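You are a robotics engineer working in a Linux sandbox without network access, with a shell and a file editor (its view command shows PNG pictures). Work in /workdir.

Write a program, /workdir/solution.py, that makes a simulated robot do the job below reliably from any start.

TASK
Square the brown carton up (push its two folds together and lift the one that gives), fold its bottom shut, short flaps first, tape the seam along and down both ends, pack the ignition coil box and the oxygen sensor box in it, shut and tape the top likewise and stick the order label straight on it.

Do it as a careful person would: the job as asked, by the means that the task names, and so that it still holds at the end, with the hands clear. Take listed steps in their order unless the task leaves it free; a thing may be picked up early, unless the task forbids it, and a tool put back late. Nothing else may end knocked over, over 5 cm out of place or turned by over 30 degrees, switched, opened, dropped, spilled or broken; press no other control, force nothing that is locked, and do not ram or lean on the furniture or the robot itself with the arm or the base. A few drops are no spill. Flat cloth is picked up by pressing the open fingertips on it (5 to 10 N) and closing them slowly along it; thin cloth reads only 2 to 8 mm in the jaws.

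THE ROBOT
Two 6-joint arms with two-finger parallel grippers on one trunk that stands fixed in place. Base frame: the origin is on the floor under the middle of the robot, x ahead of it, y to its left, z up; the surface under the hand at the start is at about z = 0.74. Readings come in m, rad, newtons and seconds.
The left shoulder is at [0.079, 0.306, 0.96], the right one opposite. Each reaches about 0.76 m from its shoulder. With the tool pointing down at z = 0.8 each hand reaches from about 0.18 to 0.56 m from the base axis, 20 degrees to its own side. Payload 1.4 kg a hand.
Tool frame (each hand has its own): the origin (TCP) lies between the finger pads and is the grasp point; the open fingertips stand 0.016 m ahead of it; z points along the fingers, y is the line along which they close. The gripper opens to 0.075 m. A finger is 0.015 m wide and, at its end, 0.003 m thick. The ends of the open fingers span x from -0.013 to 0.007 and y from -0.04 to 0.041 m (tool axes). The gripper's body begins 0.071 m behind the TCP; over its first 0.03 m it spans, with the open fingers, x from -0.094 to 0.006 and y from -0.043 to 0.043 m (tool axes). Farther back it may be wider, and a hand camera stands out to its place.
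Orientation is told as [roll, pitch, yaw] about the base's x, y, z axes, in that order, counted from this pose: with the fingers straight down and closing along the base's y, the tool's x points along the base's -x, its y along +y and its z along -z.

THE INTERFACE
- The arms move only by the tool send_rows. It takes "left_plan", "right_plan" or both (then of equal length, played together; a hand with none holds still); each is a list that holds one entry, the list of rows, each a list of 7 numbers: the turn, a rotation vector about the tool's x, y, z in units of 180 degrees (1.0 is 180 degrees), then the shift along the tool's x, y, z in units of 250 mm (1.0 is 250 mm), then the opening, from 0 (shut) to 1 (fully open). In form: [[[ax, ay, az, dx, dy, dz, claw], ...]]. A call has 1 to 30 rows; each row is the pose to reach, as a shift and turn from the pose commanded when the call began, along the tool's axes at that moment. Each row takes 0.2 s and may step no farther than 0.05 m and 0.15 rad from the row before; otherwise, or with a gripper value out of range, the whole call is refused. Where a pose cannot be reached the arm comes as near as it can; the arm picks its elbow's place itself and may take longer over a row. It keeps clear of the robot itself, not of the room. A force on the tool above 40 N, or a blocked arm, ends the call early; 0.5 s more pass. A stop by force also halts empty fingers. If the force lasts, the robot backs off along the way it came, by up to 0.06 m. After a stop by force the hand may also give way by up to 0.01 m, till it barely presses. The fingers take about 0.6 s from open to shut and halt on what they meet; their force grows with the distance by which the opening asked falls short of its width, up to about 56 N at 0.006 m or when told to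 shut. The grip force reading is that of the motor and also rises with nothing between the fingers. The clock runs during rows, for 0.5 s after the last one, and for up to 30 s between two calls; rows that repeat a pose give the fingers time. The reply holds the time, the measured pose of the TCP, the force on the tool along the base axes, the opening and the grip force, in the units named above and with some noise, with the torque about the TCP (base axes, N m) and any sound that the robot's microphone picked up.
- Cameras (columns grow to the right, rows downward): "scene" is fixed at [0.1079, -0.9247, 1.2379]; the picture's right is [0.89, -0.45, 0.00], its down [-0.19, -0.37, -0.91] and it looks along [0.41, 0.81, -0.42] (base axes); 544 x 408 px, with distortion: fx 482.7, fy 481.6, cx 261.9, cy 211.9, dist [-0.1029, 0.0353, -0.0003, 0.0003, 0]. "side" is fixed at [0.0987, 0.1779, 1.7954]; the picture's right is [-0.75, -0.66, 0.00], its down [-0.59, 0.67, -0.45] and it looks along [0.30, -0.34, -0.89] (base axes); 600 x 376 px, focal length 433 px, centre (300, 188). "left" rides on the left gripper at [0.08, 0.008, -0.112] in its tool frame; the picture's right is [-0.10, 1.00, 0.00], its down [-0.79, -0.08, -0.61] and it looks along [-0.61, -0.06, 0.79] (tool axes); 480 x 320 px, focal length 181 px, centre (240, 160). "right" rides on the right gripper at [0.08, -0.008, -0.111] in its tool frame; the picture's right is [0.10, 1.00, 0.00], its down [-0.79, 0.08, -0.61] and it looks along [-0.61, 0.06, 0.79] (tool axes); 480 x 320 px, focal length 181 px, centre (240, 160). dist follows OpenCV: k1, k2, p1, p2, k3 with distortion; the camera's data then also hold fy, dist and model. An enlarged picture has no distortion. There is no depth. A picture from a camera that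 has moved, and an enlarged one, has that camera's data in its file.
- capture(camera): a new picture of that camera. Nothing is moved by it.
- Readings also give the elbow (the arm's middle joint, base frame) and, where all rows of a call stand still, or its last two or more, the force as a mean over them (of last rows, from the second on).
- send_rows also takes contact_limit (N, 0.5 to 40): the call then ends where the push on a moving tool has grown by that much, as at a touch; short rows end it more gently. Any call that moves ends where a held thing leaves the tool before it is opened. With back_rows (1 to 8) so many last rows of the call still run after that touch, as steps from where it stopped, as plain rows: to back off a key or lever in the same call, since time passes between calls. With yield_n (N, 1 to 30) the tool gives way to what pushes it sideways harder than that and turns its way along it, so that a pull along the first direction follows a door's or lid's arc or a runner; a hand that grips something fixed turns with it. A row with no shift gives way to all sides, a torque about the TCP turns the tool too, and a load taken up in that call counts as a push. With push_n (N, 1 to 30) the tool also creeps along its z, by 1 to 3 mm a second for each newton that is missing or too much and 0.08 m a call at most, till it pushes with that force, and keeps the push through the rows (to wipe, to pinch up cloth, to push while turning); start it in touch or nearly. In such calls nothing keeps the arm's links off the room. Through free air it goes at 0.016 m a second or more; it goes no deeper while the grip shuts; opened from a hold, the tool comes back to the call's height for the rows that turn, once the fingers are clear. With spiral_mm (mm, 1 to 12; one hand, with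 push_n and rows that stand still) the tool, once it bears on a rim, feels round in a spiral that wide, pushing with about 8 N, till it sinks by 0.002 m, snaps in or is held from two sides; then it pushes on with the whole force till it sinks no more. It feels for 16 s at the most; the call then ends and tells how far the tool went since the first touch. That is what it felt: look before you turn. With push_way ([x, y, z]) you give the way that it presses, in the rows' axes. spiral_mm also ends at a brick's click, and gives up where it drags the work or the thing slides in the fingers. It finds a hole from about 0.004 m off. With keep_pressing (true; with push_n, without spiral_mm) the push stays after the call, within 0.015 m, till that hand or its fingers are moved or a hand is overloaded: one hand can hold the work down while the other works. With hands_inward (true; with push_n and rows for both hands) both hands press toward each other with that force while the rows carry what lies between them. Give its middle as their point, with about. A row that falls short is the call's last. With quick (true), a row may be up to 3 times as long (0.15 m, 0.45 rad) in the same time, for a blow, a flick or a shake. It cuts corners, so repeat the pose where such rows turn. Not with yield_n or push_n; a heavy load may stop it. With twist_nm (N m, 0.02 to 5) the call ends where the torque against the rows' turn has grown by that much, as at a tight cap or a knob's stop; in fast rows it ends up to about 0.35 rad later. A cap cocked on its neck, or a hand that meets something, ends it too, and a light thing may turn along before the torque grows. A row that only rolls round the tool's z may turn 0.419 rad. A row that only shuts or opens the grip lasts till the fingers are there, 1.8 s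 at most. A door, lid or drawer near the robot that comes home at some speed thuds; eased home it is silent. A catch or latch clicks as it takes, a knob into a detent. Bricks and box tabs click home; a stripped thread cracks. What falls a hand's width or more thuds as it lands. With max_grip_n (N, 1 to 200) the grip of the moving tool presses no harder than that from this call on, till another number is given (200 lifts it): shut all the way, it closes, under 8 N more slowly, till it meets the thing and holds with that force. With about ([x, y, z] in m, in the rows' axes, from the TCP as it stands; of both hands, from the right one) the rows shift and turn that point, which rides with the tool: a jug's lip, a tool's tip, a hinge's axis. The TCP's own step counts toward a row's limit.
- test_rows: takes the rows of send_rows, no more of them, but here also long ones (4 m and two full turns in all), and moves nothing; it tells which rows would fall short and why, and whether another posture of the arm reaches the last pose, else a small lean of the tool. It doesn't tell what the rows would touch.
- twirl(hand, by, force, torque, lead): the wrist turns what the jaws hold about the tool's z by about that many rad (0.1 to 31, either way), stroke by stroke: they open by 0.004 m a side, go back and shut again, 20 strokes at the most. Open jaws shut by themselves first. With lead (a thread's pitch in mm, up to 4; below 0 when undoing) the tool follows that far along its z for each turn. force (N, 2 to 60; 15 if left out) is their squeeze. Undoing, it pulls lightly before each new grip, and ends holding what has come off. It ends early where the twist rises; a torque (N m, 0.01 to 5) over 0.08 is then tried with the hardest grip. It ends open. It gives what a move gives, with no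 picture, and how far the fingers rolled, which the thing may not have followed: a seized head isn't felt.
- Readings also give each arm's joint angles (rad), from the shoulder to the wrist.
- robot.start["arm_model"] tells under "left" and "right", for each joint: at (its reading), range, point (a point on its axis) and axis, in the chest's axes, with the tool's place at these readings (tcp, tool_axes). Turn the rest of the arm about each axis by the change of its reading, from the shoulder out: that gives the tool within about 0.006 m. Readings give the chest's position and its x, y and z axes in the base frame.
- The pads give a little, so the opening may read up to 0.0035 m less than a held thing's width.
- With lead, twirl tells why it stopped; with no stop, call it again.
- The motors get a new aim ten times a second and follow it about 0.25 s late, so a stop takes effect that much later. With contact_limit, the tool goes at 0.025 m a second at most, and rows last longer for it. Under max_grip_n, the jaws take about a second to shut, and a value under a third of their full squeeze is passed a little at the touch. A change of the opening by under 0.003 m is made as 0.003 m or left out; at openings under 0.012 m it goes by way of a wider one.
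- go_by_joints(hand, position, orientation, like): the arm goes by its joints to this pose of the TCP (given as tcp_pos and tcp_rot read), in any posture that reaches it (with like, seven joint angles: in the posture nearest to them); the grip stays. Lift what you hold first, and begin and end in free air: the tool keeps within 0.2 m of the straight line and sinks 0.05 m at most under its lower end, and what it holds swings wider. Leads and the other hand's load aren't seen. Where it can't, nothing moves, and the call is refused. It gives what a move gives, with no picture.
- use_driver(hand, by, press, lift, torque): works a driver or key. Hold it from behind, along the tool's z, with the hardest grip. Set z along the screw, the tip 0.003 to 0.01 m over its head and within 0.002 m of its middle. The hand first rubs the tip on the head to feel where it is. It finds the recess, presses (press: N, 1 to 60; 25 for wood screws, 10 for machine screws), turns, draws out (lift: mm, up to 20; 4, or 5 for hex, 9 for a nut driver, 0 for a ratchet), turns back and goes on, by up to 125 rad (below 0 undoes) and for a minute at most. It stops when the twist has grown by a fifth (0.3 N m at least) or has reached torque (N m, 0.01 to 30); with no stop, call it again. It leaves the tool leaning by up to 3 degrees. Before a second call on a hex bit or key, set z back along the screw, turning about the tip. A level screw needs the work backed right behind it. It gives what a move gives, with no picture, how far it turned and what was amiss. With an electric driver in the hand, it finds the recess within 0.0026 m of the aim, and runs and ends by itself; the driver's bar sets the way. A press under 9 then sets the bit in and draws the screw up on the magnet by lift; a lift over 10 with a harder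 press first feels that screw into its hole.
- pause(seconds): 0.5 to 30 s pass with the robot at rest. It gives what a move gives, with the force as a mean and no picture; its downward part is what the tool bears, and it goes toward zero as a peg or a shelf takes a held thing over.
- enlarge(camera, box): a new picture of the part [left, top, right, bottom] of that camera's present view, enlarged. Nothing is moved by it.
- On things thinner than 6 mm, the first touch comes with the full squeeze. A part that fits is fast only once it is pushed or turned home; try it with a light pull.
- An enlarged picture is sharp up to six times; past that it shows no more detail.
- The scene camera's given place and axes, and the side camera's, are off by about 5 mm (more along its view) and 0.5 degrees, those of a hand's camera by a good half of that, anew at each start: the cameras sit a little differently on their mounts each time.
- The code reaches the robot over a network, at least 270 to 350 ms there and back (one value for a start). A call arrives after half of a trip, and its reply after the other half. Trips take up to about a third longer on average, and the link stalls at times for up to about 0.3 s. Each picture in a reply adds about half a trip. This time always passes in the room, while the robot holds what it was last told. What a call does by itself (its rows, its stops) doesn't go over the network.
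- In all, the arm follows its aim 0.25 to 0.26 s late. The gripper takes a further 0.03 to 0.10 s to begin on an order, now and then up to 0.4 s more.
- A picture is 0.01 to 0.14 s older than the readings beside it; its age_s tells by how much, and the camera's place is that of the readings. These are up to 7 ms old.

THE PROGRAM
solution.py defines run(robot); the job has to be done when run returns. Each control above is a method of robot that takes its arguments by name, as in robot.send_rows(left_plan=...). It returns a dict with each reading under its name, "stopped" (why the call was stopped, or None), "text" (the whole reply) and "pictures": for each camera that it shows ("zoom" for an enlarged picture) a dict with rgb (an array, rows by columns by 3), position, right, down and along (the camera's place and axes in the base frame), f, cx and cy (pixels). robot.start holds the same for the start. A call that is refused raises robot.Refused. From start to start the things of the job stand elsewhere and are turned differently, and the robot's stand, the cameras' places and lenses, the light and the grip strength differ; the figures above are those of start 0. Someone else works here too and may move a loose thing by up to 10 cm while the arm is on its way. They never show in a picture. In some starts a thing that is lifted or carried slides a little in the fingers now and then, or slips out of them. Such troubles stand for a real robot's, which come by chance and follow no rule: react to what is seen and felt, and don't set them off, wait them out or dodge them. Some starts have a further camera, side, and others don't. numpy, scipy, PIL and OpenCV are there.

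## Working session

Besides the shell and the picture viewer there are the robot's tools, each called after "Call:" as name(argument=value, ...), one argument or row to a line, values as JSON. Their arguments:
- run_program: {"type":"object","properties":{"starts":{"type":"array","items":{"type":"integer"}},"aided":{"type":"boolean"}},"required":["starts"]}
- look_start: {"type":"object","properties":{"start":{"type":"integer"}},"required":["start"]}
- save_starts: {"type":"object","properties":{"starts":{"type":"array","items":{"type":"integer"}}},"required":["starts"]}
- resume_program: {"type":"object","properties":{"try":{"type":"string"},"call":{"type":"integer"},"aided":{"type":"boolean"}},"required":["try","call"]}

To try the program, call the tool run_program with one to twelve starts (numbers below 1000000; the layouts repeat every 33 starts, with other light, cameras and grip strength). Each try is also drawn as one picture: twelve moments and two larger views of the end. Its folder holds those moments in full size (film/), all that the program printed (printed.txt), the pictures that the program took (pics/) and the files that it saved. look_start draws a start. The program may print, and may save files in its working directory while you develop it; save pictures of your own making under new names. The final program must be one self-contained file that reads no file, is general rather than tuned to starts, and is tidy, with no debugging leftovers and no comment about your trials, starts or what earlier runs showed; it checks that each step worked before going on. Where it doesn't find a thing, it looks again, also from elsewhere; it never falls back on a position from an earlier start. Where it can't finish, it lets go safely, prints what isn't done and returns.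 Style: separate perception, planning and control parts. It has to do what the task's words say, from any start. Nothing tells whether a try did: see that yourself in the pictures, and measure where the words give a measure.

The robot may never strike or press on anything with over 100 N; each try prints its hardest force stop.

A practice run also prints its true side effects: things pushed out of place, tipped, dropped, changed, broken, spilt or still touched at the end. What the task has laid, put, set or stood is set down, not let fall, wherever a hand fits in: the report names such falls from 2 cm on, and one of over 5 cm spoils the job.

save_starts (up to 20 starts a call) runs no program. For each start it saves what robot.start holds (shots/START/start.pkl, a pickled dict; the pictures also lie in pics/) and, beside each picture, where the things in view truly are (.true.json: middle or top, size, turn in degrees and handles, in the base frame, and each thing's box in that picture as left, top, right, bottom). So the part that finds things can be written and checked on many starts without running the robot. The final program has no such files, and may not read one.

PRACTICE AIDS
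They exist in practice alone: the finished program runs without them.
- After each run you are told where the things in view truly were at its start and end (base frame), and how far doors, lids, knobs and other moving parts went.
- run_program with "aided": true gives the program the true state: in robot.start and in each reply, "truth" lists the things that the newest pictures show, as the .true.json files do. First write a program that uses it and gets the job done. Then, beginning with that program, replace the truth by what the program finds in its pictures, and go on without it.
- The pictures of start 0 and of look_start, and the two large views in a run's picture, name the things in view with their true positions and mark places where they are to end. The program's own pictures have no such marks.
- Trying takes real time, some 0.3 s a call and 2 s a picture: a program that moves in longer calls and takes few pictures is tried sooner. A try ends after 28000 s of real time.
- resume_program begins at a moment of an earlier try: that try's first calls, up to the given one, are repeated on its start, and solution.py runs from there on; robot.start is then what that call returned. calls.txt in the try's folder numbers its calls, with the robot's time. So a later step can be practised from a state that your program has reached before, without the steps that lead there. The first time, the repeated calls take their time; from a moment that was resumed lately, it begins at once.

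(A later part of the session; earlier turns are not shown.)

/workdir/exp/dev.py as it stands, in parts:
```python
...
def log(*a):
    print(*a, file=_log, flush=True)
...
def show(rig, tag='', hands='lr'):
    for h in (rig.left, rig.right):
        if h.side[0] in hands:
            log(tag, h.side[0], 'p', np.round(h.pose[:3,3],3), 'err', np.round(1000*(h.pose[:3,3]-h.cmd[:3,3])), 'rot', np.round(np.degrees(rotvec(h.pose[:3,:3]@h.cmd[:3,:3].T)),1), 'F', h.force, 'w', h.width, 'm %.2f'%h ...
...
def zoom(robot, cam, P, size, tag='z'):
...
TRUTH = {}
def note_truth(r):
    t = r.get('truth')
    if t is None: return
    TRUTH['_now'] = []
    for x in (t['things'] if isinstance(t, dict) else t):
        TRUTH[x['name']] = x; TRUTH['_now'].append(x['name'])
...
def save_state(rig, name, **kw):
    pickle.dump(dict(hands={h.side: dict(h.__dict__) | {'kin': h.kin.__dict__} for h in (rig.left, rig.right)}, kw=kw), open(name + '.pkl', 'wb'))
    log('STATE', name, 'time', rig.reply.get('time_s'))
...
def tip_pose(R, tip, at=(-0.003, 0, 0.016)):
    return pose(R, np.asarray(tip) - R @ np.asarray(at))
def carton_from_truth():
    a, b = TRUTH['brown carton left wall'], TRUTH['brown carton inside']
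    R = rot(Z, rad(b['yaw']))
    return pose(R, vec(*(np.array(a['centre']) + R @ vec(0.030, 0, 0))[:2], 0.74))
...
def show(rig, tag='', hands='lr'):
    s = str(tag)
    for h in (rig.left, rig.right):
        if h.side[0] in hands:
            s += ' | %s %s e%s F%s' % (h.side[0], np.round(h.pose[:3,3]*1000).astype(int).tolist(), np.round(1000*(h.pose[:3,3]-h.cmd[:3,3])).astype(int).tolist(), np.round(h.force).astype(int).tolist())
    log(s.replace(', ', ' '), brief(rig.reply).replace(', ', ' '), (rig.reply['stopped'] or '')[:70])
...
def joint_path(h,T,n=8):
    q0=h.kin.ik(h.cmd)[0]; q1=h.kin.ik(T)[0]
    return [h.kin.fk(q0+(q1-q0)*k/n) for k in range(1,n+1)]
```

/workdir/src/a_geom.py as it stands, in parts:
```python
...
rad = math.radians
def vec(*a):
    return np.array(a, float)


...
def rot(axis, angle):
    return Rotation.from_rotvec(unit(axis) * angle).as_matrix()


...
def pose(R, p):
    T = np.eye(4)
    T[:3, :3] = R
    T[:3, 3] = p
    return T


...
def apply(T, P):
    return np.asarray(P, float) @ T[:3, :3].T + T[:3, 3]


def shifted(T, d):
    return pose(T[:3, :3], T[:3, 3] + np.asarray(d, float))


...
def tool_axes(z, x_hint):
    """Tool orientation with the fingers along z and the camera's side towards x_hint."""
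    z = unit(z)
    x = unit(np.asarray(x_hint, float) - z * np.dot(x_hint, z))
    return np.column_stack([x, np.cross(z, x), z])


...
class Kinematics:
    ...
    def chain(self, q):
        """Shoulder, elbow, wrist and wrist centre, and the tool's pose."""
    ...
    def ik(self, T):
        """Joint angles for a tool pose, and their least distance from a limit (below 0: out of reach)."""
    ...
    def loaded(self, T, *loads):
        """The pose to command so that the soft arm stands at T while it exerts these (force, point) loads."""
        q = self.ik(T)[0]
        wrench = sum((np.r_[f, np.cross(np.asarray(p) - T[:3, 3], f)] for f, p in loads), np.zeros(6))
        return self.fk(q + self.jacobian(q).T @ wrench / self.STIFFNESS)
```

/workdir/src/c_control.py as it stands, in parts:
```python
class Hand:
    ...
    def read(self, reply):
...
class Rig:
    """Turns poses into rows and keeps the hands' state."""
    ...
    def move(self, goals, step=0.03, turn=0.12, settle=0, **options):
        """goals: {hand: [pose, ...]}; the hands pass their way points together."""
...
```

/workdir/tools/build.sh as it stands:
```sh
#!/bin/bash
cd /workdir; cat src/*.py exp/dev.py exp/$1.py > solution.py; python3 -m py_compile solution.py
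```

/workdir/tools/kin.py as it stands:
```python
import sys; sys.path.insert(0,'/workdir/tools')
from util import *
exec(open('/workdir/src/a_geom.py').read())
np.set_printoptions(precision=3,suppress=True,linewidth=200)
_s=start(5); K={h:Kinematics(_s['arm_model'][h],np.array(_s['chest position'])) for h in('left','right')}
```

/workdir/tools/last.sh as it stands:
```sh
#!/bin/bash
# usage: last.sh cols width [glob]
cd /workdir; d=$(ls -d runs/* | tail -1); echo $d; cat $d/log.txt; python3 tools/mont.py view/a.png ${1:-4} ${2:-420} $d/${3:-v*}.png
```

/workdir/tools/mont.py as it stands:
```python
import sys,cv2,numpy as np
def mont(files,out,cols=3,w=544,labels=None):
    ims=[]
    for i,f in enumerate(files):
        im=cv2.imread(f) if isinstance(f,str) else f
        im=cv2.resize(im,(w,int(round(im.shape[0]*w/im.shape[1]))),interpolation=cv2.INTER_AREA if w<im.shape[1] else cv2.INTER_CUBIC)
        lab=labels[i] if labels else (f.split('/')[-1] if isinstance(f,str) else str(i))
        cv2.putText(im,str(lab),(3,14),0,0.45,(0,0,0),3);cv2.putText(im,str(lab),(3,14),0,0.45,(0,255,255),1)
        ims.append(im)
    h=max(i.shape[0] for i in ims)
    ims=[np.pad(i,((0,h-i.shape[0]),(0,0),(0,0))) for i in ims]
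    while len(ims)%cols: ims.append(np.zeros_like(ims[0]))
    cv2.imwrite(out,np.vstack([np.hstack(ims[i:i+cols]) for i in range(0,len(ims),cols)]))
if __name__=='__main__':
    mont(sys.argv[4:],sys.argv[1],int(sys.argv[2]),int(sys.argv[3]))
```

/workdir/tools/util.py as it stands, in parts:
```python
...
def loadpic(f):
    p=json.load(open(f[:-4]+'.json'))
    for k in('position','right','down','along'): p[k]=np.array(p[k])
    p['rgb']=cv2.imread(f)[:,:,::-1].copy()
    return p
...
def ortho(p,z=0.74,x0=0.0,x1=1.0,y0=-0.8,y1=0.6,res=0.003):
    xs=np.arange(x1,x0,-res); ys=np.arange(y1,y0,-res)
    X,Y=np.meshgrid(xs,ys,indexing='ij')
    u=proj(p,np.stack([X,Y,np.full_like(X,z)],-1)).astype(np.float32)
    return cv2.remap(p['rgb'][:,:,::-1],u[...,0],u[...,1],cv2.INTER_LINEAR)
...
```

```bash
cd /workdir && sed -n '/^def run/,$p' runs/009_start5/solution.py; sed -n '/^def run/,$p' runs/012_start5/solution.py;  sed -n '/^def run/,$p' runs/013_start5/solution.py; cat runs/012_start5/log.txt runs/013_start5/log.txt
```

```text
def run(robot):
    rig = Rig(robot); L, R = rig.left, rig.right
    note_truth(robot.start); C = carton_from_truth(); ex,ey = C[:3,0],C[:3,1]
    def at(x,y,z): return apply(C,(x,y,z))
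    def ori(t,f): return rot(ex,rad(f))@tool_axes(-Z*math.cos(rad(t))+ex*math.sin(rad(t)), -ey)
    oL,oR=ori(35,10),ori(-45,20)
    rig.grip({L:0,R:0}, max_grip_n=15)
    o=ori(0,15)
    rig.move({R:[tip_pose(o,at(0.075,0,0.03))]}); rig.move({R:[shifted(R.cmd,(0,0,-0.03))]},contact_limit=4)
    rig.move({R:[shifted(R.cmd,(0,0,-0.006))]}); show(rig,'press','r')
    rig.move({R:[shifted(R.cmd,(-0.0,0.075,0))]},step=0.01); show(rig,'drag','r')
    rig.move({R:[shifted(R.cmd,(0,0,0.05))]})
    zoom(robot,'scene',at(0.07,0,0.05),0.3); angles(); C = carton_from_truth(); ex,ey = C[:3,0],C[:3,1]
    oL,oR=ori(35,10),ori(-45,30)
    rig.move({L:[tip_pose(oL,at(-0.12,0,0.1)),tip_pose(oL,at(-0.12,0,0.02))], R:[tip_pose(oR,at(0.275,0,0.08)),tip_pose(oR,at(0.275,0,0.02))]}); show(rig)
    for h in (L,R):
        rig.move({h:[shifted(h.cmd,(0,0,-0.03))]},contact_limit=4); show(rig,'down',h.side[0])
    rig.move({L:[shifted(L.cmd,ex*0.012)],R:[shifted(R.cmd,Z*0.001)]}); show(rig)
    rig.move({R:[shifted(R.cmd,-ex*0.05)]},contact_limit=8); show(rig,'push')
    zoom(robot,'scene',at(0.07,0,0.05),0.3); angles()
    save_state(rig,'pushed',C=C)
    for th,r in ((10,0.14),(25,0.135),(45,0.13),(70,0.13),(90,0.13)):
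        t=rad(th)
        rig.move({R:[tip_pose(oR,at(0.105+r*math.cos(t),0,r*math.sin(t)))]},step=0.01); show(rig,th)
        zoom(robot,'scene',at(0.07,0,0.05),0.3); angles()
    save_state(rig,'up',C=C)
    rig.move({R:[shifted(R.cmd,ex*0.05)]},step=0.01); angles(rig.reply)
    angles(robot.pause(seconds=2))
    zoom(robot,'scene',at(0.07,0,0.05),0.3); angles()
def run(robot):
    rig,kw = load_state(robot,'009_start5/pushed'); L, R = rig.left, rig.right
    rig.move({L:[shifted(L.cmd,(0,0.012,0.01))],R:[shifted(R.cmd,(0,-0.015,0.01))]})
    zoom(robot,'side',(0.42,-0.2,0.75),0.4); C = carton_from_truth(); ex,ey = C[:3,0],C[:3,1]
    def at(x,y,z): return apply(C,(x,y,z))
    def ori(t,f): return rot(ex,rad(f))@tool_axes(-Z*math.cos(rad(t))+ex*math.sin(rad(t)), -ey)
    oL,oR=ori(22,5),ori(-5,5)
    rig.move({L:[tip_pose(oL,at(-0.118,0,0.02))], R:[tip_pose(oR,at(0.27,0,0.02))]}); show(rig)
    for h in (L,R):
        rig.move({h:[shifted(h.cmd,(0,0,-0.03))]},contact_limit=4); show(rig,'down',h.side[0])
    TL=L.cmd.copy(); TR=shifted(R.cmd,-ex*0.02+Z*0.002)
    rig.move({L:[L.kin.loaded(TL,-3*Z)],R:[shifted(TR,-ex*0.005)]}); show(rig)
    save_state(rig,'near',C=C,TL=TL,TR=TR)
    for F in (5,10,15,20,25):
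        rig.move({L:[L.kin.loaded(TL,-3*Z+0.7*F*ex)],R:[R.kin.loaded(TR,-F*ex+Z*0.5)]}); show(rig,F)
        if TRUTH['brown carton left wall']['now']>5: break
    zoom(robot,'scene',at(0.07,0,0.05),0.3); zoom(robot,'side',at(0.07,0,0.05),0.4)
    for i in range(4):
        rig.move({R:[shifted(R.cmd,Z*0.008)]}); show(rig,'up')
    zoom(robot,'scene',at(0.07,0,0.05),0.3); angles()
    save_state(rig,'gave',C=C,TL=TL,TR=TR)
def run(robot):
    rig,kw = load_state(robot,'012_start5/gave'); L, R = rig.left, rig.right
    zoom(robot,'side',(0.42,-0.2,0.75),0.4)
    t=TRUTH['brown carton']; C=pose(rot(Z,rad(t['yaw'])),(*t['centre'][:2],0.74)); ex,ey = C[:3,0],C[:3,1]
    def at(x,y,z): return apply(C,(x,y,z))
    def ori(t,f): return rot(ex,rad(f))@tool_axes(-Z*math.cos(rad(t))+ex*math.sin(rad(t)), -ey)
    tl=apply(L.pose,(-0.003,0,0.016)); tr=apply(R.pose,(-0.003,0,0.016))
    log(apply(inv(C),tl),apply(inv(C),tr))
    def arc(th,r): return at(0.105+r*math.cos(rad(th)),0,r*math.sin(rad(th)))
    off=tr-arc(13,0.15)
    for th,r,F,a,b in ((20,0.15,14,22,-5),(30,0.15,9,25,-5),(45,0.148,5,32,-10),(60,0.143,3,40,-20),(75,0.138,2,45,-25),(90,0.135,2,50,-30)):
        rig.move({R:[R.kin.loaded(tip_pose(ori(b,15),arc(th,r)+off),-F*ex)],L:[L.kin.loaded(tip_pose(ori(a,5),tl),0.7*F*ex-2*Z)]},step=0.012); show(rig,th)
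    zoom(robot,'scene',at(0.03,0,0.07),0.3)
    save_state(rig,'up',C=C)
    T=R.cmd.copy()
    for d in (0.0,0.03,0.06):
        rig.move({R:[shifted(T,-ex*d)]},step=0.01); show(rig,'in')
        rig.move({R:[shifted(T,ex*0.07-Z*0.02)]},step=0.01); show(rig,'out')
        angles(robot.pause(seconds=3))
        zoom(robot,'scene',at(0.03,0,0.07),0.3)
 | l [409 -13 782] e[1 2 8] F[-4 2 1] | r [441 -408 775] e[-1 1 0] F[0 0 -1]  C=[0.423 -0.138 0.742] y-85 t0 lw=2 
down | l [410 -14 759] e[0 0 0] F[0 1 2]  C=[0.423 -0.138 0.742] y-85 t0 lw=2 stopped in row 1 (left hand): the force on the tool changed by as much
down | r [444 -409 756] e[0 0 0] F[1 0 1]  C=[0.423 -0.138 0.742] y-85 t0 lw=2 stopped in row 1 (right hand): the force on the tool changed by as muc
 | l [410 -13 759] e[6 -7 11] F[2 -2 2] | r [445 -396 756] e[3 -11 -2] F[2 -3 3]  C=[0.422 -0.136 0.742] y-85 t0 lw=2 
STATE near time 40.7
5 | l [410 -15 760] e[1 10 2] F[1 3 4] | r [440 -380 758] e[5 -17 -1] F[0 -4 -1]  C=[0.42 -0.122 0.742] y-85 t0 lw=2 
10 | l [410 -16 760] e[-4 28 -8] F[2 5 1] | r [440 -378 758] e[14 -39 -3] F[2 -7 -1]  C=[0.42 -0.122 0.742] y-85 t0 lw=2 
15 | l [410 -16 760] e[-7 45 -20] F[-2 10 2] | r [439 -376 757] e[23 -61 -6] F[3 -12 0]  C=[0.419 -0.121 0.742] y-85 t0 lw=2 
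20 | l [410 -17 760] e[-9 62 -32] F[-2 14 4] | r [437 -374 757] e[31 -82 -11] F[1 -15 1]  C=[0.418 -0.121 0.742] y-85 t0 lw=2 
25 | l [410 -17 761] e[-10 79 -45] F[-1 16 4] | r [436 -371 758] e[40 -102 -17] F[3 -20 0]  C=[0.417 -0.12 0.742] y-85 t0 lw=2 
up | l [410 -17 761] e[-10 79 -45] F[-1 16 3] | r [435 -371 762] e[39 -102 -20] F[2 -20 0]  C=[0.417 -0.12 0.742] y-85 t0 lw=4 
up | l [410 -17 761] e[-10 79 -45] F[-2 16 2] | r [433 -371 771] e[37 -102 -19] F[1 -20 0]  C=[0.416 -0.12 0.742] y-86 t0 lw=7 
up | l [410 -17 761] e[-10 79 -45] F[0 16 2] | r [430 -370 778] e[34 -101 -20] F[1 -19 1]  C=[0.416 -0.12 0.742] y-86 t0 lw=10 
up | l [410 -17 761] e[-10 79 -45] F[-1 15 2] | r [429 -369 787] e[33 -100 -20] F[1 -19 1]  C=[0.416 -0.12 0.742] y-86 t0 lw=13 
    T:  C=[0.416, -0.12, 0.742] y-86 t0 lw=13
STATE gave time 52.7
[-0.0968  0.0056  0.0068] [ 0.2468 -0.0003  0.0311]
20 | l [410 -12 760] e[-7 53 -23] F[-2 12 2] | r [423 -363 802] e[21 -67 -3] F[3 -14 2]  C=[0.414 -0.116 0.742] y-87 t0 lw=20 
30 | l [410 -10 760] e[-3 34 -12] F[0 6 2] | r [424 -354 827] e[12 -45 -1] F[0 -9 1]  C=[0.414 -0.117 0.742] y-87 t0 lw=30 
45 | l [410 -7 759] e[1 18 -3] F[1 5 5] | r [423 -337 854] e[7 -32 -4] F[0 -7 1]  C=[0.414 -0.117 0.743] y-87 t0 lw=43 
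60 | l [410 -4 758] e[3 12 3] F[2 5 6] | r [424 -307 877] e[7 -22 0] F[-1 -3 2]  C=[0.414 -0.116 0.743] y-87 t1 lw=60 
75 | l [410 -2 757] e[3 9 5] F[-1 4 2] | r [421 -266 884] e[5 -11 -2] F[0 -2 0]  C=[0.414 -0.117 0.744] y-87 t1 lw=77 
90 | l [415 -6 757] e[8 4 6] F[0 2 2] | r [417 -231 885] e[3 -10 -2] F[2 -2 1]  C=[0.417 -0.121 0.745] y-88 t1 lw=95 
STATE up time 63.8
in | l [415 -6 757] e[8 5 6] F[0 2 3] | r [417 -231 885] e[3 -10 -3] F[2 -2 1]  C=[0.417 -0.121 0.745] y-88 t1 lw=95 
out | l [415 -6 757] e[8 4 6] F[-1 2 2] | r [418 -294 867] e[-2 -3 0] F[0 0 0]  C=[0.416 -0.122 0.744] y-89 t1 lw=68 
    T:  C=[0.416, -0.122, 0.744] y-89 t1 lw=68
in | l [415 -6 757] e[8 4 6] F[0 2 2] | r [411 -198 885] e[-1 -7 -2] F[2 -1 1]  C=[0.408 -0.122 0.753] y-93 t3 ltf=2 lw=108 
out | l [415 -7 757] e[8 4 6] F[0 1 1] | r [417 -292 867] e[-2 -1 0] F[-1 0 0]  C=[0.413 -0.122 0.744] y-90 t1 ltf=1 lw=69 
    T:  C=[0.412, -0.123, 0.744] y-90 t1 ltf=1 lw=69
in | l [415 -6 757] e[8 5 6] F[0 3 2] | r [414 -183 877] e[4 -22 -10] F[3 -6 0]  C=[0.409 -0.127 0.749] y-93 t2 ltf=2 lw=118 
out | l [413 -8 757] e[7 3 6] F[0 1 2] | r [418 -291 866] e[-1 0 -1] F[-2 1 -1]  C=[0.409 -0.124 0.743] y-92 t0 ltf=1 lw=70 
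    T:  C=[0.409, -0.124, 0.743] y-92 t0 ltf=1 lw=70
```

```bash
cd /workdir && cat > src/d_job.py <<'E'
TABLE = 0.74
TIP = vec(0.002, 0, 0.016)


def square_up(rig, C):
    L, R = rig.left, rig.right
    ex, ey = C[:3, 0], C[:3, 1]
    def at(x, y, z): return apply(C, (x, y, z))
    def ori(t, f): return rot(ex, rad(f)) @ tool_axes(-Z * math.cos(rad(t)) + ex * math.sin(rad(t)), -ey)
    oL, oR = ori(22, 5), ori(-5, 5)
    L.claw = R.claw = 0
    rig.move({L: joint_path(L, tip_pose(oL, at(-0.122, 0, 0.1))) + [tip_pose(oL, at(-0.122, 0, 0.025))],
              R: joint_path(R, tip_pose(oR, at(0.272, 0, 0.1))) + [tip_pose(oR, at(0.272, 0, 0.025))]}, max_grip_n=15)
    for h in (L, R):
        rig.move({h: [shifted(h.cmd, (0, 0, -0.04))]}, contact_limit=4); show(rig, 'down', h.side[0])
    TL = shifted(L.cmd, ex * 0.012); TR = shifted(R.cmd, -ex * 0.025 + Z * 0.002)
    def push(h, T, F): return h.kin.loaded(T, (F, T[:3, 3]))
    rig.move({L: [push(L, TL, -3 * Z)], R: [TR]}, step=0.01)
    for F in (10, 25):
        rig.move({L: [push(L, TL, -3 * Z + 0.7 * F * ex)], R: [push(R, TR, -F * ex + Z * 0.5)]}, step=0.012); show(rig, F)
    rig.move({R: [shifted(R.cmd, Z * 0.032)]}, step=0.004); show(rig, 'lift')
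    tl = apply(L.pose, (-0.003, 0, 0.016)); tr = apply(R.pose, (-0.003, 0, 0.016))
    def arc(th, r): return at(0.105 + r * math.cos(rad(th)), 0, r * math.sin(rad(th)))
    off = tr - arc(13, 0.15)
    way = ((20, 0.15, 14, 22, -5), (30, 0.15, 9, 25, -5), (45, 0.148, 5, 32, -10), (60, 0.143, 3, 40, -20), (75, 0.138, 2, 45, -25), (90, 0.135, 2, 50, -30))
    rig.move({R: [push(R, tip_pose(ori(b, 15), arc(th, r) + off), -F * ex) for th, r, F, a, b in way],
              L: [push(L, tip_pose(ori(a, 5), tl), 0.7 * F * ex - 2 * Z) for th, r, F, a, b in way]}, step=0.008); show(rig, 'up')
    rig.move({R: [push(R, tip_pose(ori(b, 15), arc(th, r) + off), 0 * Z) for th, r, b in ((75, .145, -25), (55, .155, -15), (35, .17, -5), (30, .2, -5))]}, step=0.012)
    rig.move({L: [shifted(L.pose, -ex * 0.04 + Z * 0.02), shifted(L.pose, -ex * 0.06 + Z * 0.06)]}); show(rig, 'free')


def pinch_pose(c, psi, side, al, a0, beta, flat, out=0.0):
    ey = rot(Z, psi) @ Y; ex = rot(Z, psi) @ X; inward = -side * ey
    z = math.cos(beta) * (rot(ey, al + a0) @ ex) + math.sin(beta) * inward
    R = tool_axes(z, flat * inward)
    return pose(R, vec(*c) + side * ey * (0.105 + out) - R @ TIP)
E
cat > exp/e6.py <<'E'
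def run(robot):
    rig=Rig(robot); L,R=rig.left,rig.right; note_truth(robot.start)
    C=carton_from_truth()
    square_up(rig,C)
    zoom(robot,'side',(.42,-.15,.8),0.45)
    save_state(rig,'lying')
    t=TRUTH['brown carton']; c=vec(*t['centre'][:2],.81); psi=rad(t['yaw']+90); log(c,psi)
    L.claw=R.claw=1
    def P(h,c,psi,al,out=0):
        return pinch_pose(c,psi,1,rad(al),rad(40),rad(60),-1,out) if h is L else pinch_pose(c,psi,-1,rad(al),rad(20),rad(45),1,out)
    rig.move({L:joint_path(L,shifted(P(L,c,psi,0,.03),Z*.04))+[P(L,c,psi,0,.03)],R:joint_path(R,shifted(P(R,c,psi,0,.14),Z*.03))+[P(R,c,psi,0,.13)]}); show(rig,'pre')
    zoom(robot,'side',(.42,-.15,.8),0.45)
    ey=rot(Z,psi)@Y
    def Q(h,c,psi,al,F,W=0):
        T=P(h,c,psi,al); return h.kin.loaded(T,((-1 if h is L else 1)*F*(rot(Z,psi)@Y)+Z*W,apply(T,TIP)))
    rig.move({L:[P(L,c,psi,0)],R:[P(R,c,psi,0,.08)]},step=.01)
    rig.move({L:[Q(L,c,psi,0,3)],R:[Q(R,c,psi,0,3)]},step=.008); show(rig,'pinch3')
    rig.move({L:[Q(L,c,psi,0,7)],R:[Q(R,c,psi,0,7)]},step=.008); show(rig,'pinch7')
    zoom(robot,'side',(.42,-.15,.8),0.45)
    save_state(rig,'pinched',c=c,psi=psi)
    def cen(al): return vec(*c[:2],.735+.075*math.cos(rad(al))+.126*math.sin(rad(al))+.025)
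    for als in ((0,10,20,30,45),(60,75,90)):
        rig.move({h:[Q(h,cen(a),psi*(1-a/90),a,7,.4) for a in als] for h in(L,R)},step=.012,turn=.06); show(rig,als[-1])
        zoom(robot,'side',(.42,-.15,.85),0.45)
    rig.move({h:[Q(h,cen(90)-Z*.03,0,90,7)] for h in(L,R)},step=.006); show(rig,'down')
    zoom(robot,'side',(.42,-.15,.85),0.45)
    save_state(rig,'stood',c=c)
    rig.move({h:[P(h,cen(90)-Z*.025,0,90,o) for o in(0,.05)] for h in(L,R)},step=.008); show(rig,'free')
    zoom(robot,'side',(.42,-.15,.85),0.45); zoom(robot,'scene',(.42,-.15,.85),0.45)
    save_state(rig,'free',c=c)
E
tools/build.sh e6 && python3 tools/dry.py 13
```

```text
DRY FAIL RuntimeError('right hand cannot reach [ 0.3517 -0.2964  0.814 ] (array([-0.5982,  0.9196,  2.7922, -1.5953,  0.4784,  1.333 ]), -0.059429090808168716)')
  383 rig.move({L:[Q(L,c,psi,0,3)],R:[Q(R,c,psi,0,3)]},step=.008); show(rig,'pinch3')
  228 return self.play(plans, **options)
  353 r = _play3(self, plans, **o)
```

```bash
cd /workdir && cat >> src/a_geom.py <<'E'


SHELL = [((.085, 0, -.123), .025), ((-.09, .04, -.06), .012), ((-.09, -.04, -.06), .012), ((0, .04, -.075), .012),
         ((0, -.04, -.075), .012), ((-.044, 0, -.11), .032)]


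def arm_spheres(kin, T):
    q, margin = kin.ik(T)
    p = kin.chain(q)[0]
    motor = rot(Z, kin.mirror * q[0]) @ rot(Y, q[1] + q[2] + q[3] - math.pi) @ X
    return [(apply(T, c), r) for c, r in SHELL] + [(p[2], .045), (p[3], .045), (p[3] + motor * .064, .035)]


def plate_distance(P):
    return np.linalg.norm(np.maximum(0, vec(P[0] - 0.17, abs(P[1]) - 0.43, P[2] - 0.856)))


def clearance(kin, T):
    S = arm_spheres(kin, T)
    return kin.ik(T)[1], min(plate_distance(c) - r for c, r in S), min(c[2] - r - .74 for c, r in S)
E
python3 - <<'E'
s=open('exp/e6.py').read()
s=s.replace('''    def P(h,c,psi,al,out=0):
        return pinch_pose(c,psi,1,rad(al),rad(40),rad(60),-1,out) if h is L else pinch_pose(c,psi,-1,rad(al),rad(20),rad(45),1,out)
''','''    par={}
    def P(h,c,psi,al,out=0):
        flat,a0,b0,b1=par[h]
        return pinch_pose(c,psi,1 if h is L else -1,rad(al),rad(a0),rad(b0+(b1-b0)*al/90),flat,out)
    def Q(h,c,psi,al,F,W=0):
        T=P(h,c,psi,al); return h.kin.loaded(T,((-1 if h is L else 1)*F*(rot(Z,psi)@Y)+Z*W,apply(T,TIP)))
    def cen(al): return vec(*c[:2],.735+.075*math.cos(rad(al))+.126*math.sin(rad(al))+.025)
    for h in (L,R):
        out=[]
        for flat in(1,-1):
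            for a0 in(10,20,30,40):
                for b0 in(30,45,60,70):
                    for b1 in(30,45,60,70):
                        if flat<0 and min(b0,b1)<55: continue
                        par[h]=(flat,a0,b0,b1)
                        way=[(c,psi,0)]+[(cen(a),psi*(1-a/90),a) for a in(20,45,70,90)]
                        A=np.array([clearance(h.kin,P(h,*w)) for w in way]).min(0); B=np.array([clearance(h.kin,Q(h,*w,7)) for w in way]).min(0)
                        out.append((min(A[0]/4,B[0]/3,B[1]-.015,A[2],.05),par[h],A,B))
        out.sort(key=lambda o:-o[0]); par[h]=out[0][1]; log(out[0])
''')
i=s.index('    def Q(h,c,psi,al,F,W=0):',s.index('pre')); j=s.index('    rig.move({L:[P(L,c,psi,0)]')
s=s[:i]+s[j:]
open('exp/e6.py','w').write(s)
E
tools/build.sh e6 && python3 tools/dry.py 13; grep float /tmp/dry/log.txt
```

```text
DRY FAIL RuntimeError('right hand cannot reach [ 0.3319 -0.3967  0.8412] (array([-0.8847,  1.092 ,  1.6718,  1.5405,  0.2992, -0.8494]), -0.004632764614422635)')
  414 rig.move({L:joint_path(L,shifted(P(L,c,psi,0,.03),Z*.04))+[P(L,c,psi,0,.03)],R:joint_path(R,shifted(P(R,c,psi,0,.14),Z*.03))+[P(R,c,psi,0,.13)]}); sho
  248 return self.play(plans, **options)
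  373 r = _play3(self, plans, **o)
(np.float64(0.04380994574294583), (-1, 30, 60, 60), array([0.4019, 0.0977, 0.0438]), array([0.3848, 0.094 , 0.0487]))
(np.float64(-0.0002656237155382879), (1, 20, 70, 30), array([ 0.0723,  0.0415, -0.0003]), array([ 0.0444,  0.0392, -0.0013]))
```

```bash
cd /workdir && python3 - <<'E'
s=open('src/d_job.py').read()
i=s.index("    rig.move({R: [push(R, tip_pose(ori(b, 15), arc(th, r) + off), 0 * Z)"); j=s.index("    rig.move({L: [shifted(L.pose")
s=s[:i]+"    rig.move({R: [tip_pose(ori(-30, 15), arc(68, .14) + off)]}, step=0.012)\n"+s[j:]
open('src/d_job.py','w').write(s)
E
cat > exp/e6.py <<'E'
def run(robot):
    rig=Rig(robot); L,R=rig.left,rig.right; note_truth(robot.start)
    C=carton_from_truth()
    square_up(rig,C)
    zoom(robot,'side',(.42,-.15,.8),0.45)
    save_state(rig,'lying')
    t=TRUTH['brown carton']; c=vec(*t['centre'][:2],.818); psi0=rad(t['yaw']+90); log(c,psi0)
    L.claw=1
    def P(h,c,psi,al,out=0):
        ey=rot(Z,psi)@Y; ex=rot(Z,psi)@X
        if h is L: return pinch_pose(c,psi,1,rad(al),rad(30),rad(60),-1,out)
        o=tool_axes(ey*.75-Z*.65+ex*.25,-ex)
        return pose(o,c-ey*(.105+out)-o@TIP)
    def Q(h,c,psi,al,F,W=0,out=0):
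        T=P(h,c,psi,al,out); return h.kin.loaded(T,((-1 if h is L else 1)*F*(rot(Z,psi)@Y)+Z*W,apply(T,TIP)))
    def cen(al): return vec(*c[:2],.74+.075*math.cos(rad(al))+.126*math.sin(rad(al))+.02)
    def ps(a): return psi0+(rad(12)-psi0)*a/90
    rig.move({L:joint_path(L,shifted(P(L,c,psi0,0,.04),Z*.01),4)+[P(L,c,psi0,0,0)]},step=.015); show(rig,'pre')
    rig.move({L:[Q(L,c,psi0,0,2)],R:[Q(R,c+Z*.045,psi0,0,3)]},step=.008); show(rig,'pinch3')
    rig.move({R:[Q(R,c+Z*.003,psi0,0,3)]},step=.008); show(rig,'slid')
    rig.move({L:[Q(L,c,psi0,0,7)],R:[Q(R,c,psi0,0,7)]},step=.008); show(rig,'pinch7')
    zoom(robot,'side',(.42,-.15,.8),0.45)
    save_state(rig,'pinched',c=c,psi=psi0)
    for als in ((0,10,20,30,45),(60,75,90)):
        rig.move({h:[Q(h,cen(a),ps(a),a,7,.4) for a in als] for h in(L,R)},step=.012,turn=.06); show(rig,als[-1])
        zoom(robot,'side',(.42,-.15,.85),0.45)
    rig.move({h:[Q(h,cen(90)-Z*.025,ps(90),90,7)] for h in(L,R)},step=.006); show(rig,'down')
    zoom(robot,'side',(.42,-.15,.85),0.45)
    save_state(rig,'stood',c=c)
    rig.move({h:[P(h,cen(90)-Z*.022,ps(90),90,o) for o in(0,.05)] for h in(L,R)},step=.008); show(rig,'free')
    zoom(robot,'side',(.42,-.15,.85),0.45); zoom(robot,'scene',(.42,-.15,.85),0.45)
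    save_state(rig,'free',c=c)
E
tools/build.sh e6 && python3 tools/dry.py 13
```

```text
dry ok 26 calls 50 s
```

Call:
run_program(
  starts=[13],
  aided=true,
)

```text
start 13: the program ran to its end; ended at 55 s after 25 calls; force stops 4, the hardest at 50 N; side effects: none; picture: runs/018_start13/film.png
truly, at the start (base frame, m): brown carton middle [0.407, -0.147, 0.742], turned -106.0 degrees; ignition coil box middle [0.535, 0.071, 0.762], turned -91.0 degrees; brown carton inside top [0.364, -0.134, 0.818], turned -106.0 degrees; oxygen sensor box middle [0.316, 0.153, 0.76], turned 83.0 degrees; order label middle [0.425, 0.237, 0.815], turned -83.0 degrees; brown carton front bottom flap middle [0.322, -0.122, 0.742], turned to 0.0 degrees (shut 90.0, open 0.0); brown carton left bottom flap middle [0.334, -0.094, 0.748], turned to 0.0 degrees (shut 90.0, open 0.0); brown carton left wall middle [0.416, -0.118, 0.748], turned to 2.0 degrees (shut 90.0, open 0.0); brown carton back wall middle [0.365, -0.291, 0.751], turned to 178.0 degrees (shut 90.0, open 0.0); brown carton back bottom flap middle [0.28, -0.266, 0.751], turned to 0.0 degrees (shut 90.0, open 0.0); brown carton front top flap middle [0.492, -0.172, 0.742], turned to 0.0 degrees (shut 90.0, open 0.0); brown carton left top flap middle [0.497, -0.142, 0.748], turned to 0.0 degrees (shut 90.0, open 0.0); brown carton back top flap middle [0.45, -0.316, 0.751], turned to 0.0 degrees (shut 90.0, open 0.0); label feeder middle [0.458, 0.241, 0.777], turned -83.0 degrees; red tape gun middle [0.473, -0.476, 0.769], turned -15.0 degrees; leaflet middle [0.723, -0.099, 0.873], turned -89.0 degrees
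truly, at the end (base frame, m): brown carton middle [0.374, -0.069, 0.742], turned -73.0 degrees; ignition coil box middle [0.553, 0.059, 0.762], turned -85.0 degrees; brown carton inside top [0.331, -0.082, 0.818], turned -73.0 degrees; oxygen sensor box middle [0.316, 0.153, 0.76], turned 83.0 degrees; order label middle [0.437, 0.235, 0.815], turned -78.0 degrees; brown carton left top flap middle [0.43, 0.04, 0.817], turned to 0.7 degrees (shut 90.0, open 0.0); brown carton right wall middle [0.41, -0.188, 0.816], turned to 75.8 degrees (shut 90.0, open 0.0); brown carton left wall middle [0.348, 0.016, 0.817], turned to 75.8 degrees (shut 90.0, open 0.0); brown carton right top flap middle [0.491, -0.164, 0.816], turned to -0.0 degrees (shut 90.0, open 0.0); brown carton right bottom flap middle [0.329, -0.213, 0.816], turned to 0.0 degrees (shut 90.0, open 0.0); brown carton back wall middle [0.384, -0.104, 0.891], turned to 104.2 degrees (shut 90.0, open 0.0); brown carton back top flap middle [0.469, -0.078, 0.891], turned to -0.3 degrees (shut 90.0, open 0.0); brown carton left bottom flap middle [0.267, -0.008, 0.817], turned to 0.0 degrees (shut 90.0, open 0.0); brown carton front top flap middle [0.459, -0.043, 0.742], turned to 1.1 degrees (shut 90.0, open 0.0); label feeder middle [0.469, 0.242, 0.777], turned -78.0 degrees; brown carton back bottom flap middle [0.299, -0.129, 0.891], turned to 0.1 degrees (shut 90.0, open 0.0)
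truly, parts that move: brown carton front bottom flap turns from 90 (shut) to 0 (open) degrees: 0 at the start, 0 to 1.5 on the way, 1.2 at the end; brown carton left bottom flap turns from 90 (shut) to 0 (open) degrees: 0 at the start, 0 to 0 on the way, 0 at the end; brown carton left wall turns from 90 (shut) to 0 (open) degrees: 2 at the start, 2 to 130.6 on the way, 75.8 at the end; brown carton back wall turns from 90 (shut) to 0 (open) degrees: 178 at the start, 49.4 to 178 on the way, 104.2 at the end; brown carton back bottom flap turns from 90 (shut) to 0 (open) degrees: 0 at the start, 0 to 0.1 on the way, 0.1 at the end; brown carton front top flap turns from 90 (shut) to 0 (open) degrees: 0 at the start, 0 to 1.2 on the way, 1.1 at the end; brown carton left top flap turns from 90 (shut) to 0 (open) degrees: 0 at the start, 0 to 3.7 on the way, 0.7 at the end; brown carton back top flap turns from 90 (shut) to 0 (open) degrees: 0 at the start, -0.6 to 0 on the way, -0.3 at the end
```

```bash
cd /workdir && tools/last.sh 4 400
```

```text
runs/018_start13
down | l [445 -22 763] e[0 0 0] F[2 -2 0]  C=[0.407 -0.147 0.742] y-106 t0 lw=2 stopped in row 2 (left hand): the force on the tool changed by as much
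down | r [334 -412 757] e[0 0 0] F[2 -2 3]  C=[0.407 -0.147 0.742] y-106 t0 lw=2 stopped in row 2 (right hand): the force on the tool changed by as muc
10 | l [440 -35 762] e[14 28 0] F[1 7 4] | r [338 -380 757] e[-9 -32 -6] F[-2 -8 -1]  C=[0.412 -0.131 0.742] y-107 t0 lw=2 
25 | l [439 -37 763] e[36 76 -22] F[6 17 4] | r [337 -372 758] e[-15 -81 -21] F[-7 -20 0]  C=[0.412 -0.127 0.742] y-108 t0 lw=2 
lift | l [439 -37 763] e[36 76 -22] F[5 17 2] | r [337 -368 790] e[-14 -77 -21] F[-5 -17 2]  C=[0.412 -0.127 0.742] y-108 t0 lw=14 
up | l [450 -30 775] e[13 1 24] F[-2 3 6] | r [374 -233 891] e[-2 -7 0] F[0 -2 1]  C=[0.413 -0.136 0.753] y-112 t4 lw=100 
free | l [462 27 822] e[-5 0 -13] F[2 0 -2] | r [359 -284 884] e[0 -1 1] F[0 -1 0]  C=[0.432 -0.085 0.785] y-105 t14 lw=61 
STATE lying time 26.3
[ 0.432 -0.085  0.818] -0.2617993877991494
   TEXT ['stops so far: 1, the hardest at 48 N']
pre | l [440 36 850] e[0 0 0] F[0 0 0] | r [360 -286 883] e[1 -3 0] F[0 -2 0]  C=[0.398 -0.084 0.806] y-91 t26 lw=74 stopped in row 14 (left hand): the force on the tool passed its limit 
   TEXT ['stops so far: 2, the hardest at 50 N']
pinch3 | l [407 39 846] e[0 0 0] F[-3 0 6] | r [386 -248 877] e[0 0 0] F[1 -1 1]  C=[0.372 -0.076 0.786] y-84 t25 lw=89 stopped in row 9 (left hand): the force on the tool passed its limit a
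   TEXT ['stops so far: 2, the hardest at 50 N']
slid | l [407 39 846] e[0 0 0] F[-4 1 5] | r [407 -196 843] e[7 -5 6] F[0 -4 1]  C=[0.38 -0.076 0.787] y-80 t26 ltf=1 lw=108 
   TEXT ['stops so far: 3, the hardest at 50 N']
pinch7 | l [398 40 847] e[0 0 0] F[-1 0 2] | r [407 -196 840] e[0 0 0] F[0 -2 -1]  C=[0.376 -0.075 0.787] y-78 t25 fbf=1 ftf=1 ltf=2 lw=106 stopped in row 5 (left hand): the force on the tool passed its limit a
STATE pinched time 37.8
   TEXT ['stops so far: 4, the hardest at 50 N']
45 | l [364 30 796] e[0 0 0] F[-1 1 0] | r [406 -194 847] e[0 0 0] F[-1 0 0]  C=[0.345 -0.103 0.766] y-78 t13 btf=-1 fbf=1 ftf=1 ltf=4 lw=113 stopped in row 16 (left hand): the force on the tool passed its limit 
   TEXT ['stops so far: 4, the hardest at 50 N']
90 | l [413 15 920] e[-3 1 11] F[-3 1 0] | r [442 -179 909] e[0 -3 0] F[-3 0 1]  C=[0.381 -0.093 0.814] y-74 t39 btf=-1 fbf=1 ftf=1 ltf=2 lw=128 
   TEXT ['stops so far: 4, the hardest at 50 N']
down | l [419 14 900] e[2 -1 17] F[1 2 0] | r [446 -175 898] e[4 1 15] F[0 0 4]  C=[0.378 -0.095 0.81] y-77 t41 btf=-1 fbf=1 ftf=1 ltf=1 lw=131 
STATE stood time 50.4
   TEXT ['stops so far: 4, the hardest at 50 N']
free | l [408 76 878] e[6 -4 6] F[1 -1 -1] | r [463 -242 878] e[-2 7 3] F[0 0 0]  C=[0.374 -0.069 0.742] y-73 t0 fbf=1 ftf=1 ltf=1 lw=76 
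STATE free time 53.9
```

View /workdir/view/a.png

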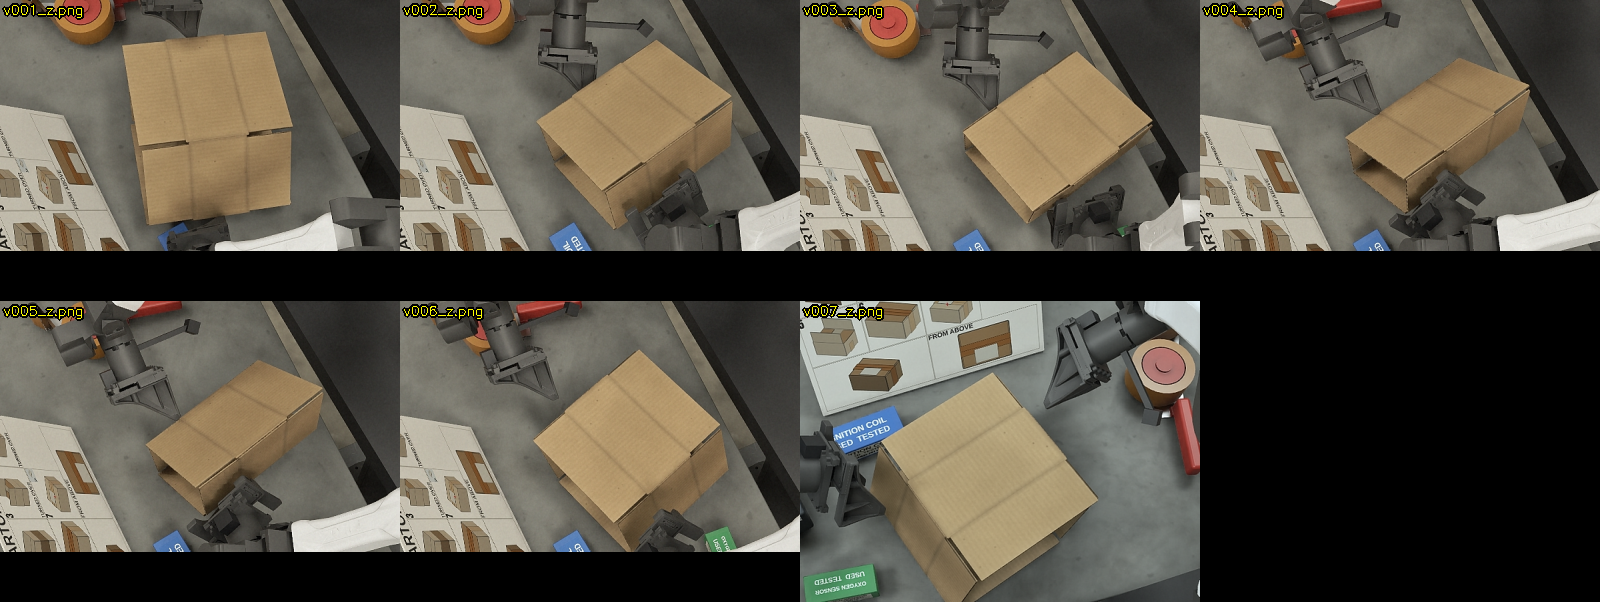

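```bash
cd /workdir
python3 - <<'E'
import sys,os; sys.path.insert(0,'/workdir/tools')
from kin import *
ims=[]
for s in range(33):
    best=None
    for c in('scene','side'):
        f=f'shots/{s}/pics/000_{c}.png'
        if os.path.exists(f):
            p=loadpic(f)
            if best is None or p['along'][2]<best['along'][2]: best=p
    res=.005; im=ortho(best,x0=.1,x1=.9,y0=-.85,y1=.6,res=res).copy()
    px=lambda x,y:(int((.6-y)/res),int((.9-x)/res))
    cv2.rectangle(im,px(.55,-.075),px(.29,-.435),(0,255,0),1)
    for P in((.42,-.6),(.38,.3),(.38,.4)): cv2.circle(im,px(*P),2,(0,0,255),-1)
    cv2.putText(im,str(s),(2,12),0,.45,(0,255,255),1); ims.append(im)
ims+=[ims[0]*0]*2
cv2.imwrite('view/a.png',np.vstack([np.hstack(ims[i:i+5]) for i in range(0,35,5)]))
E
```

```text
(no output)
```

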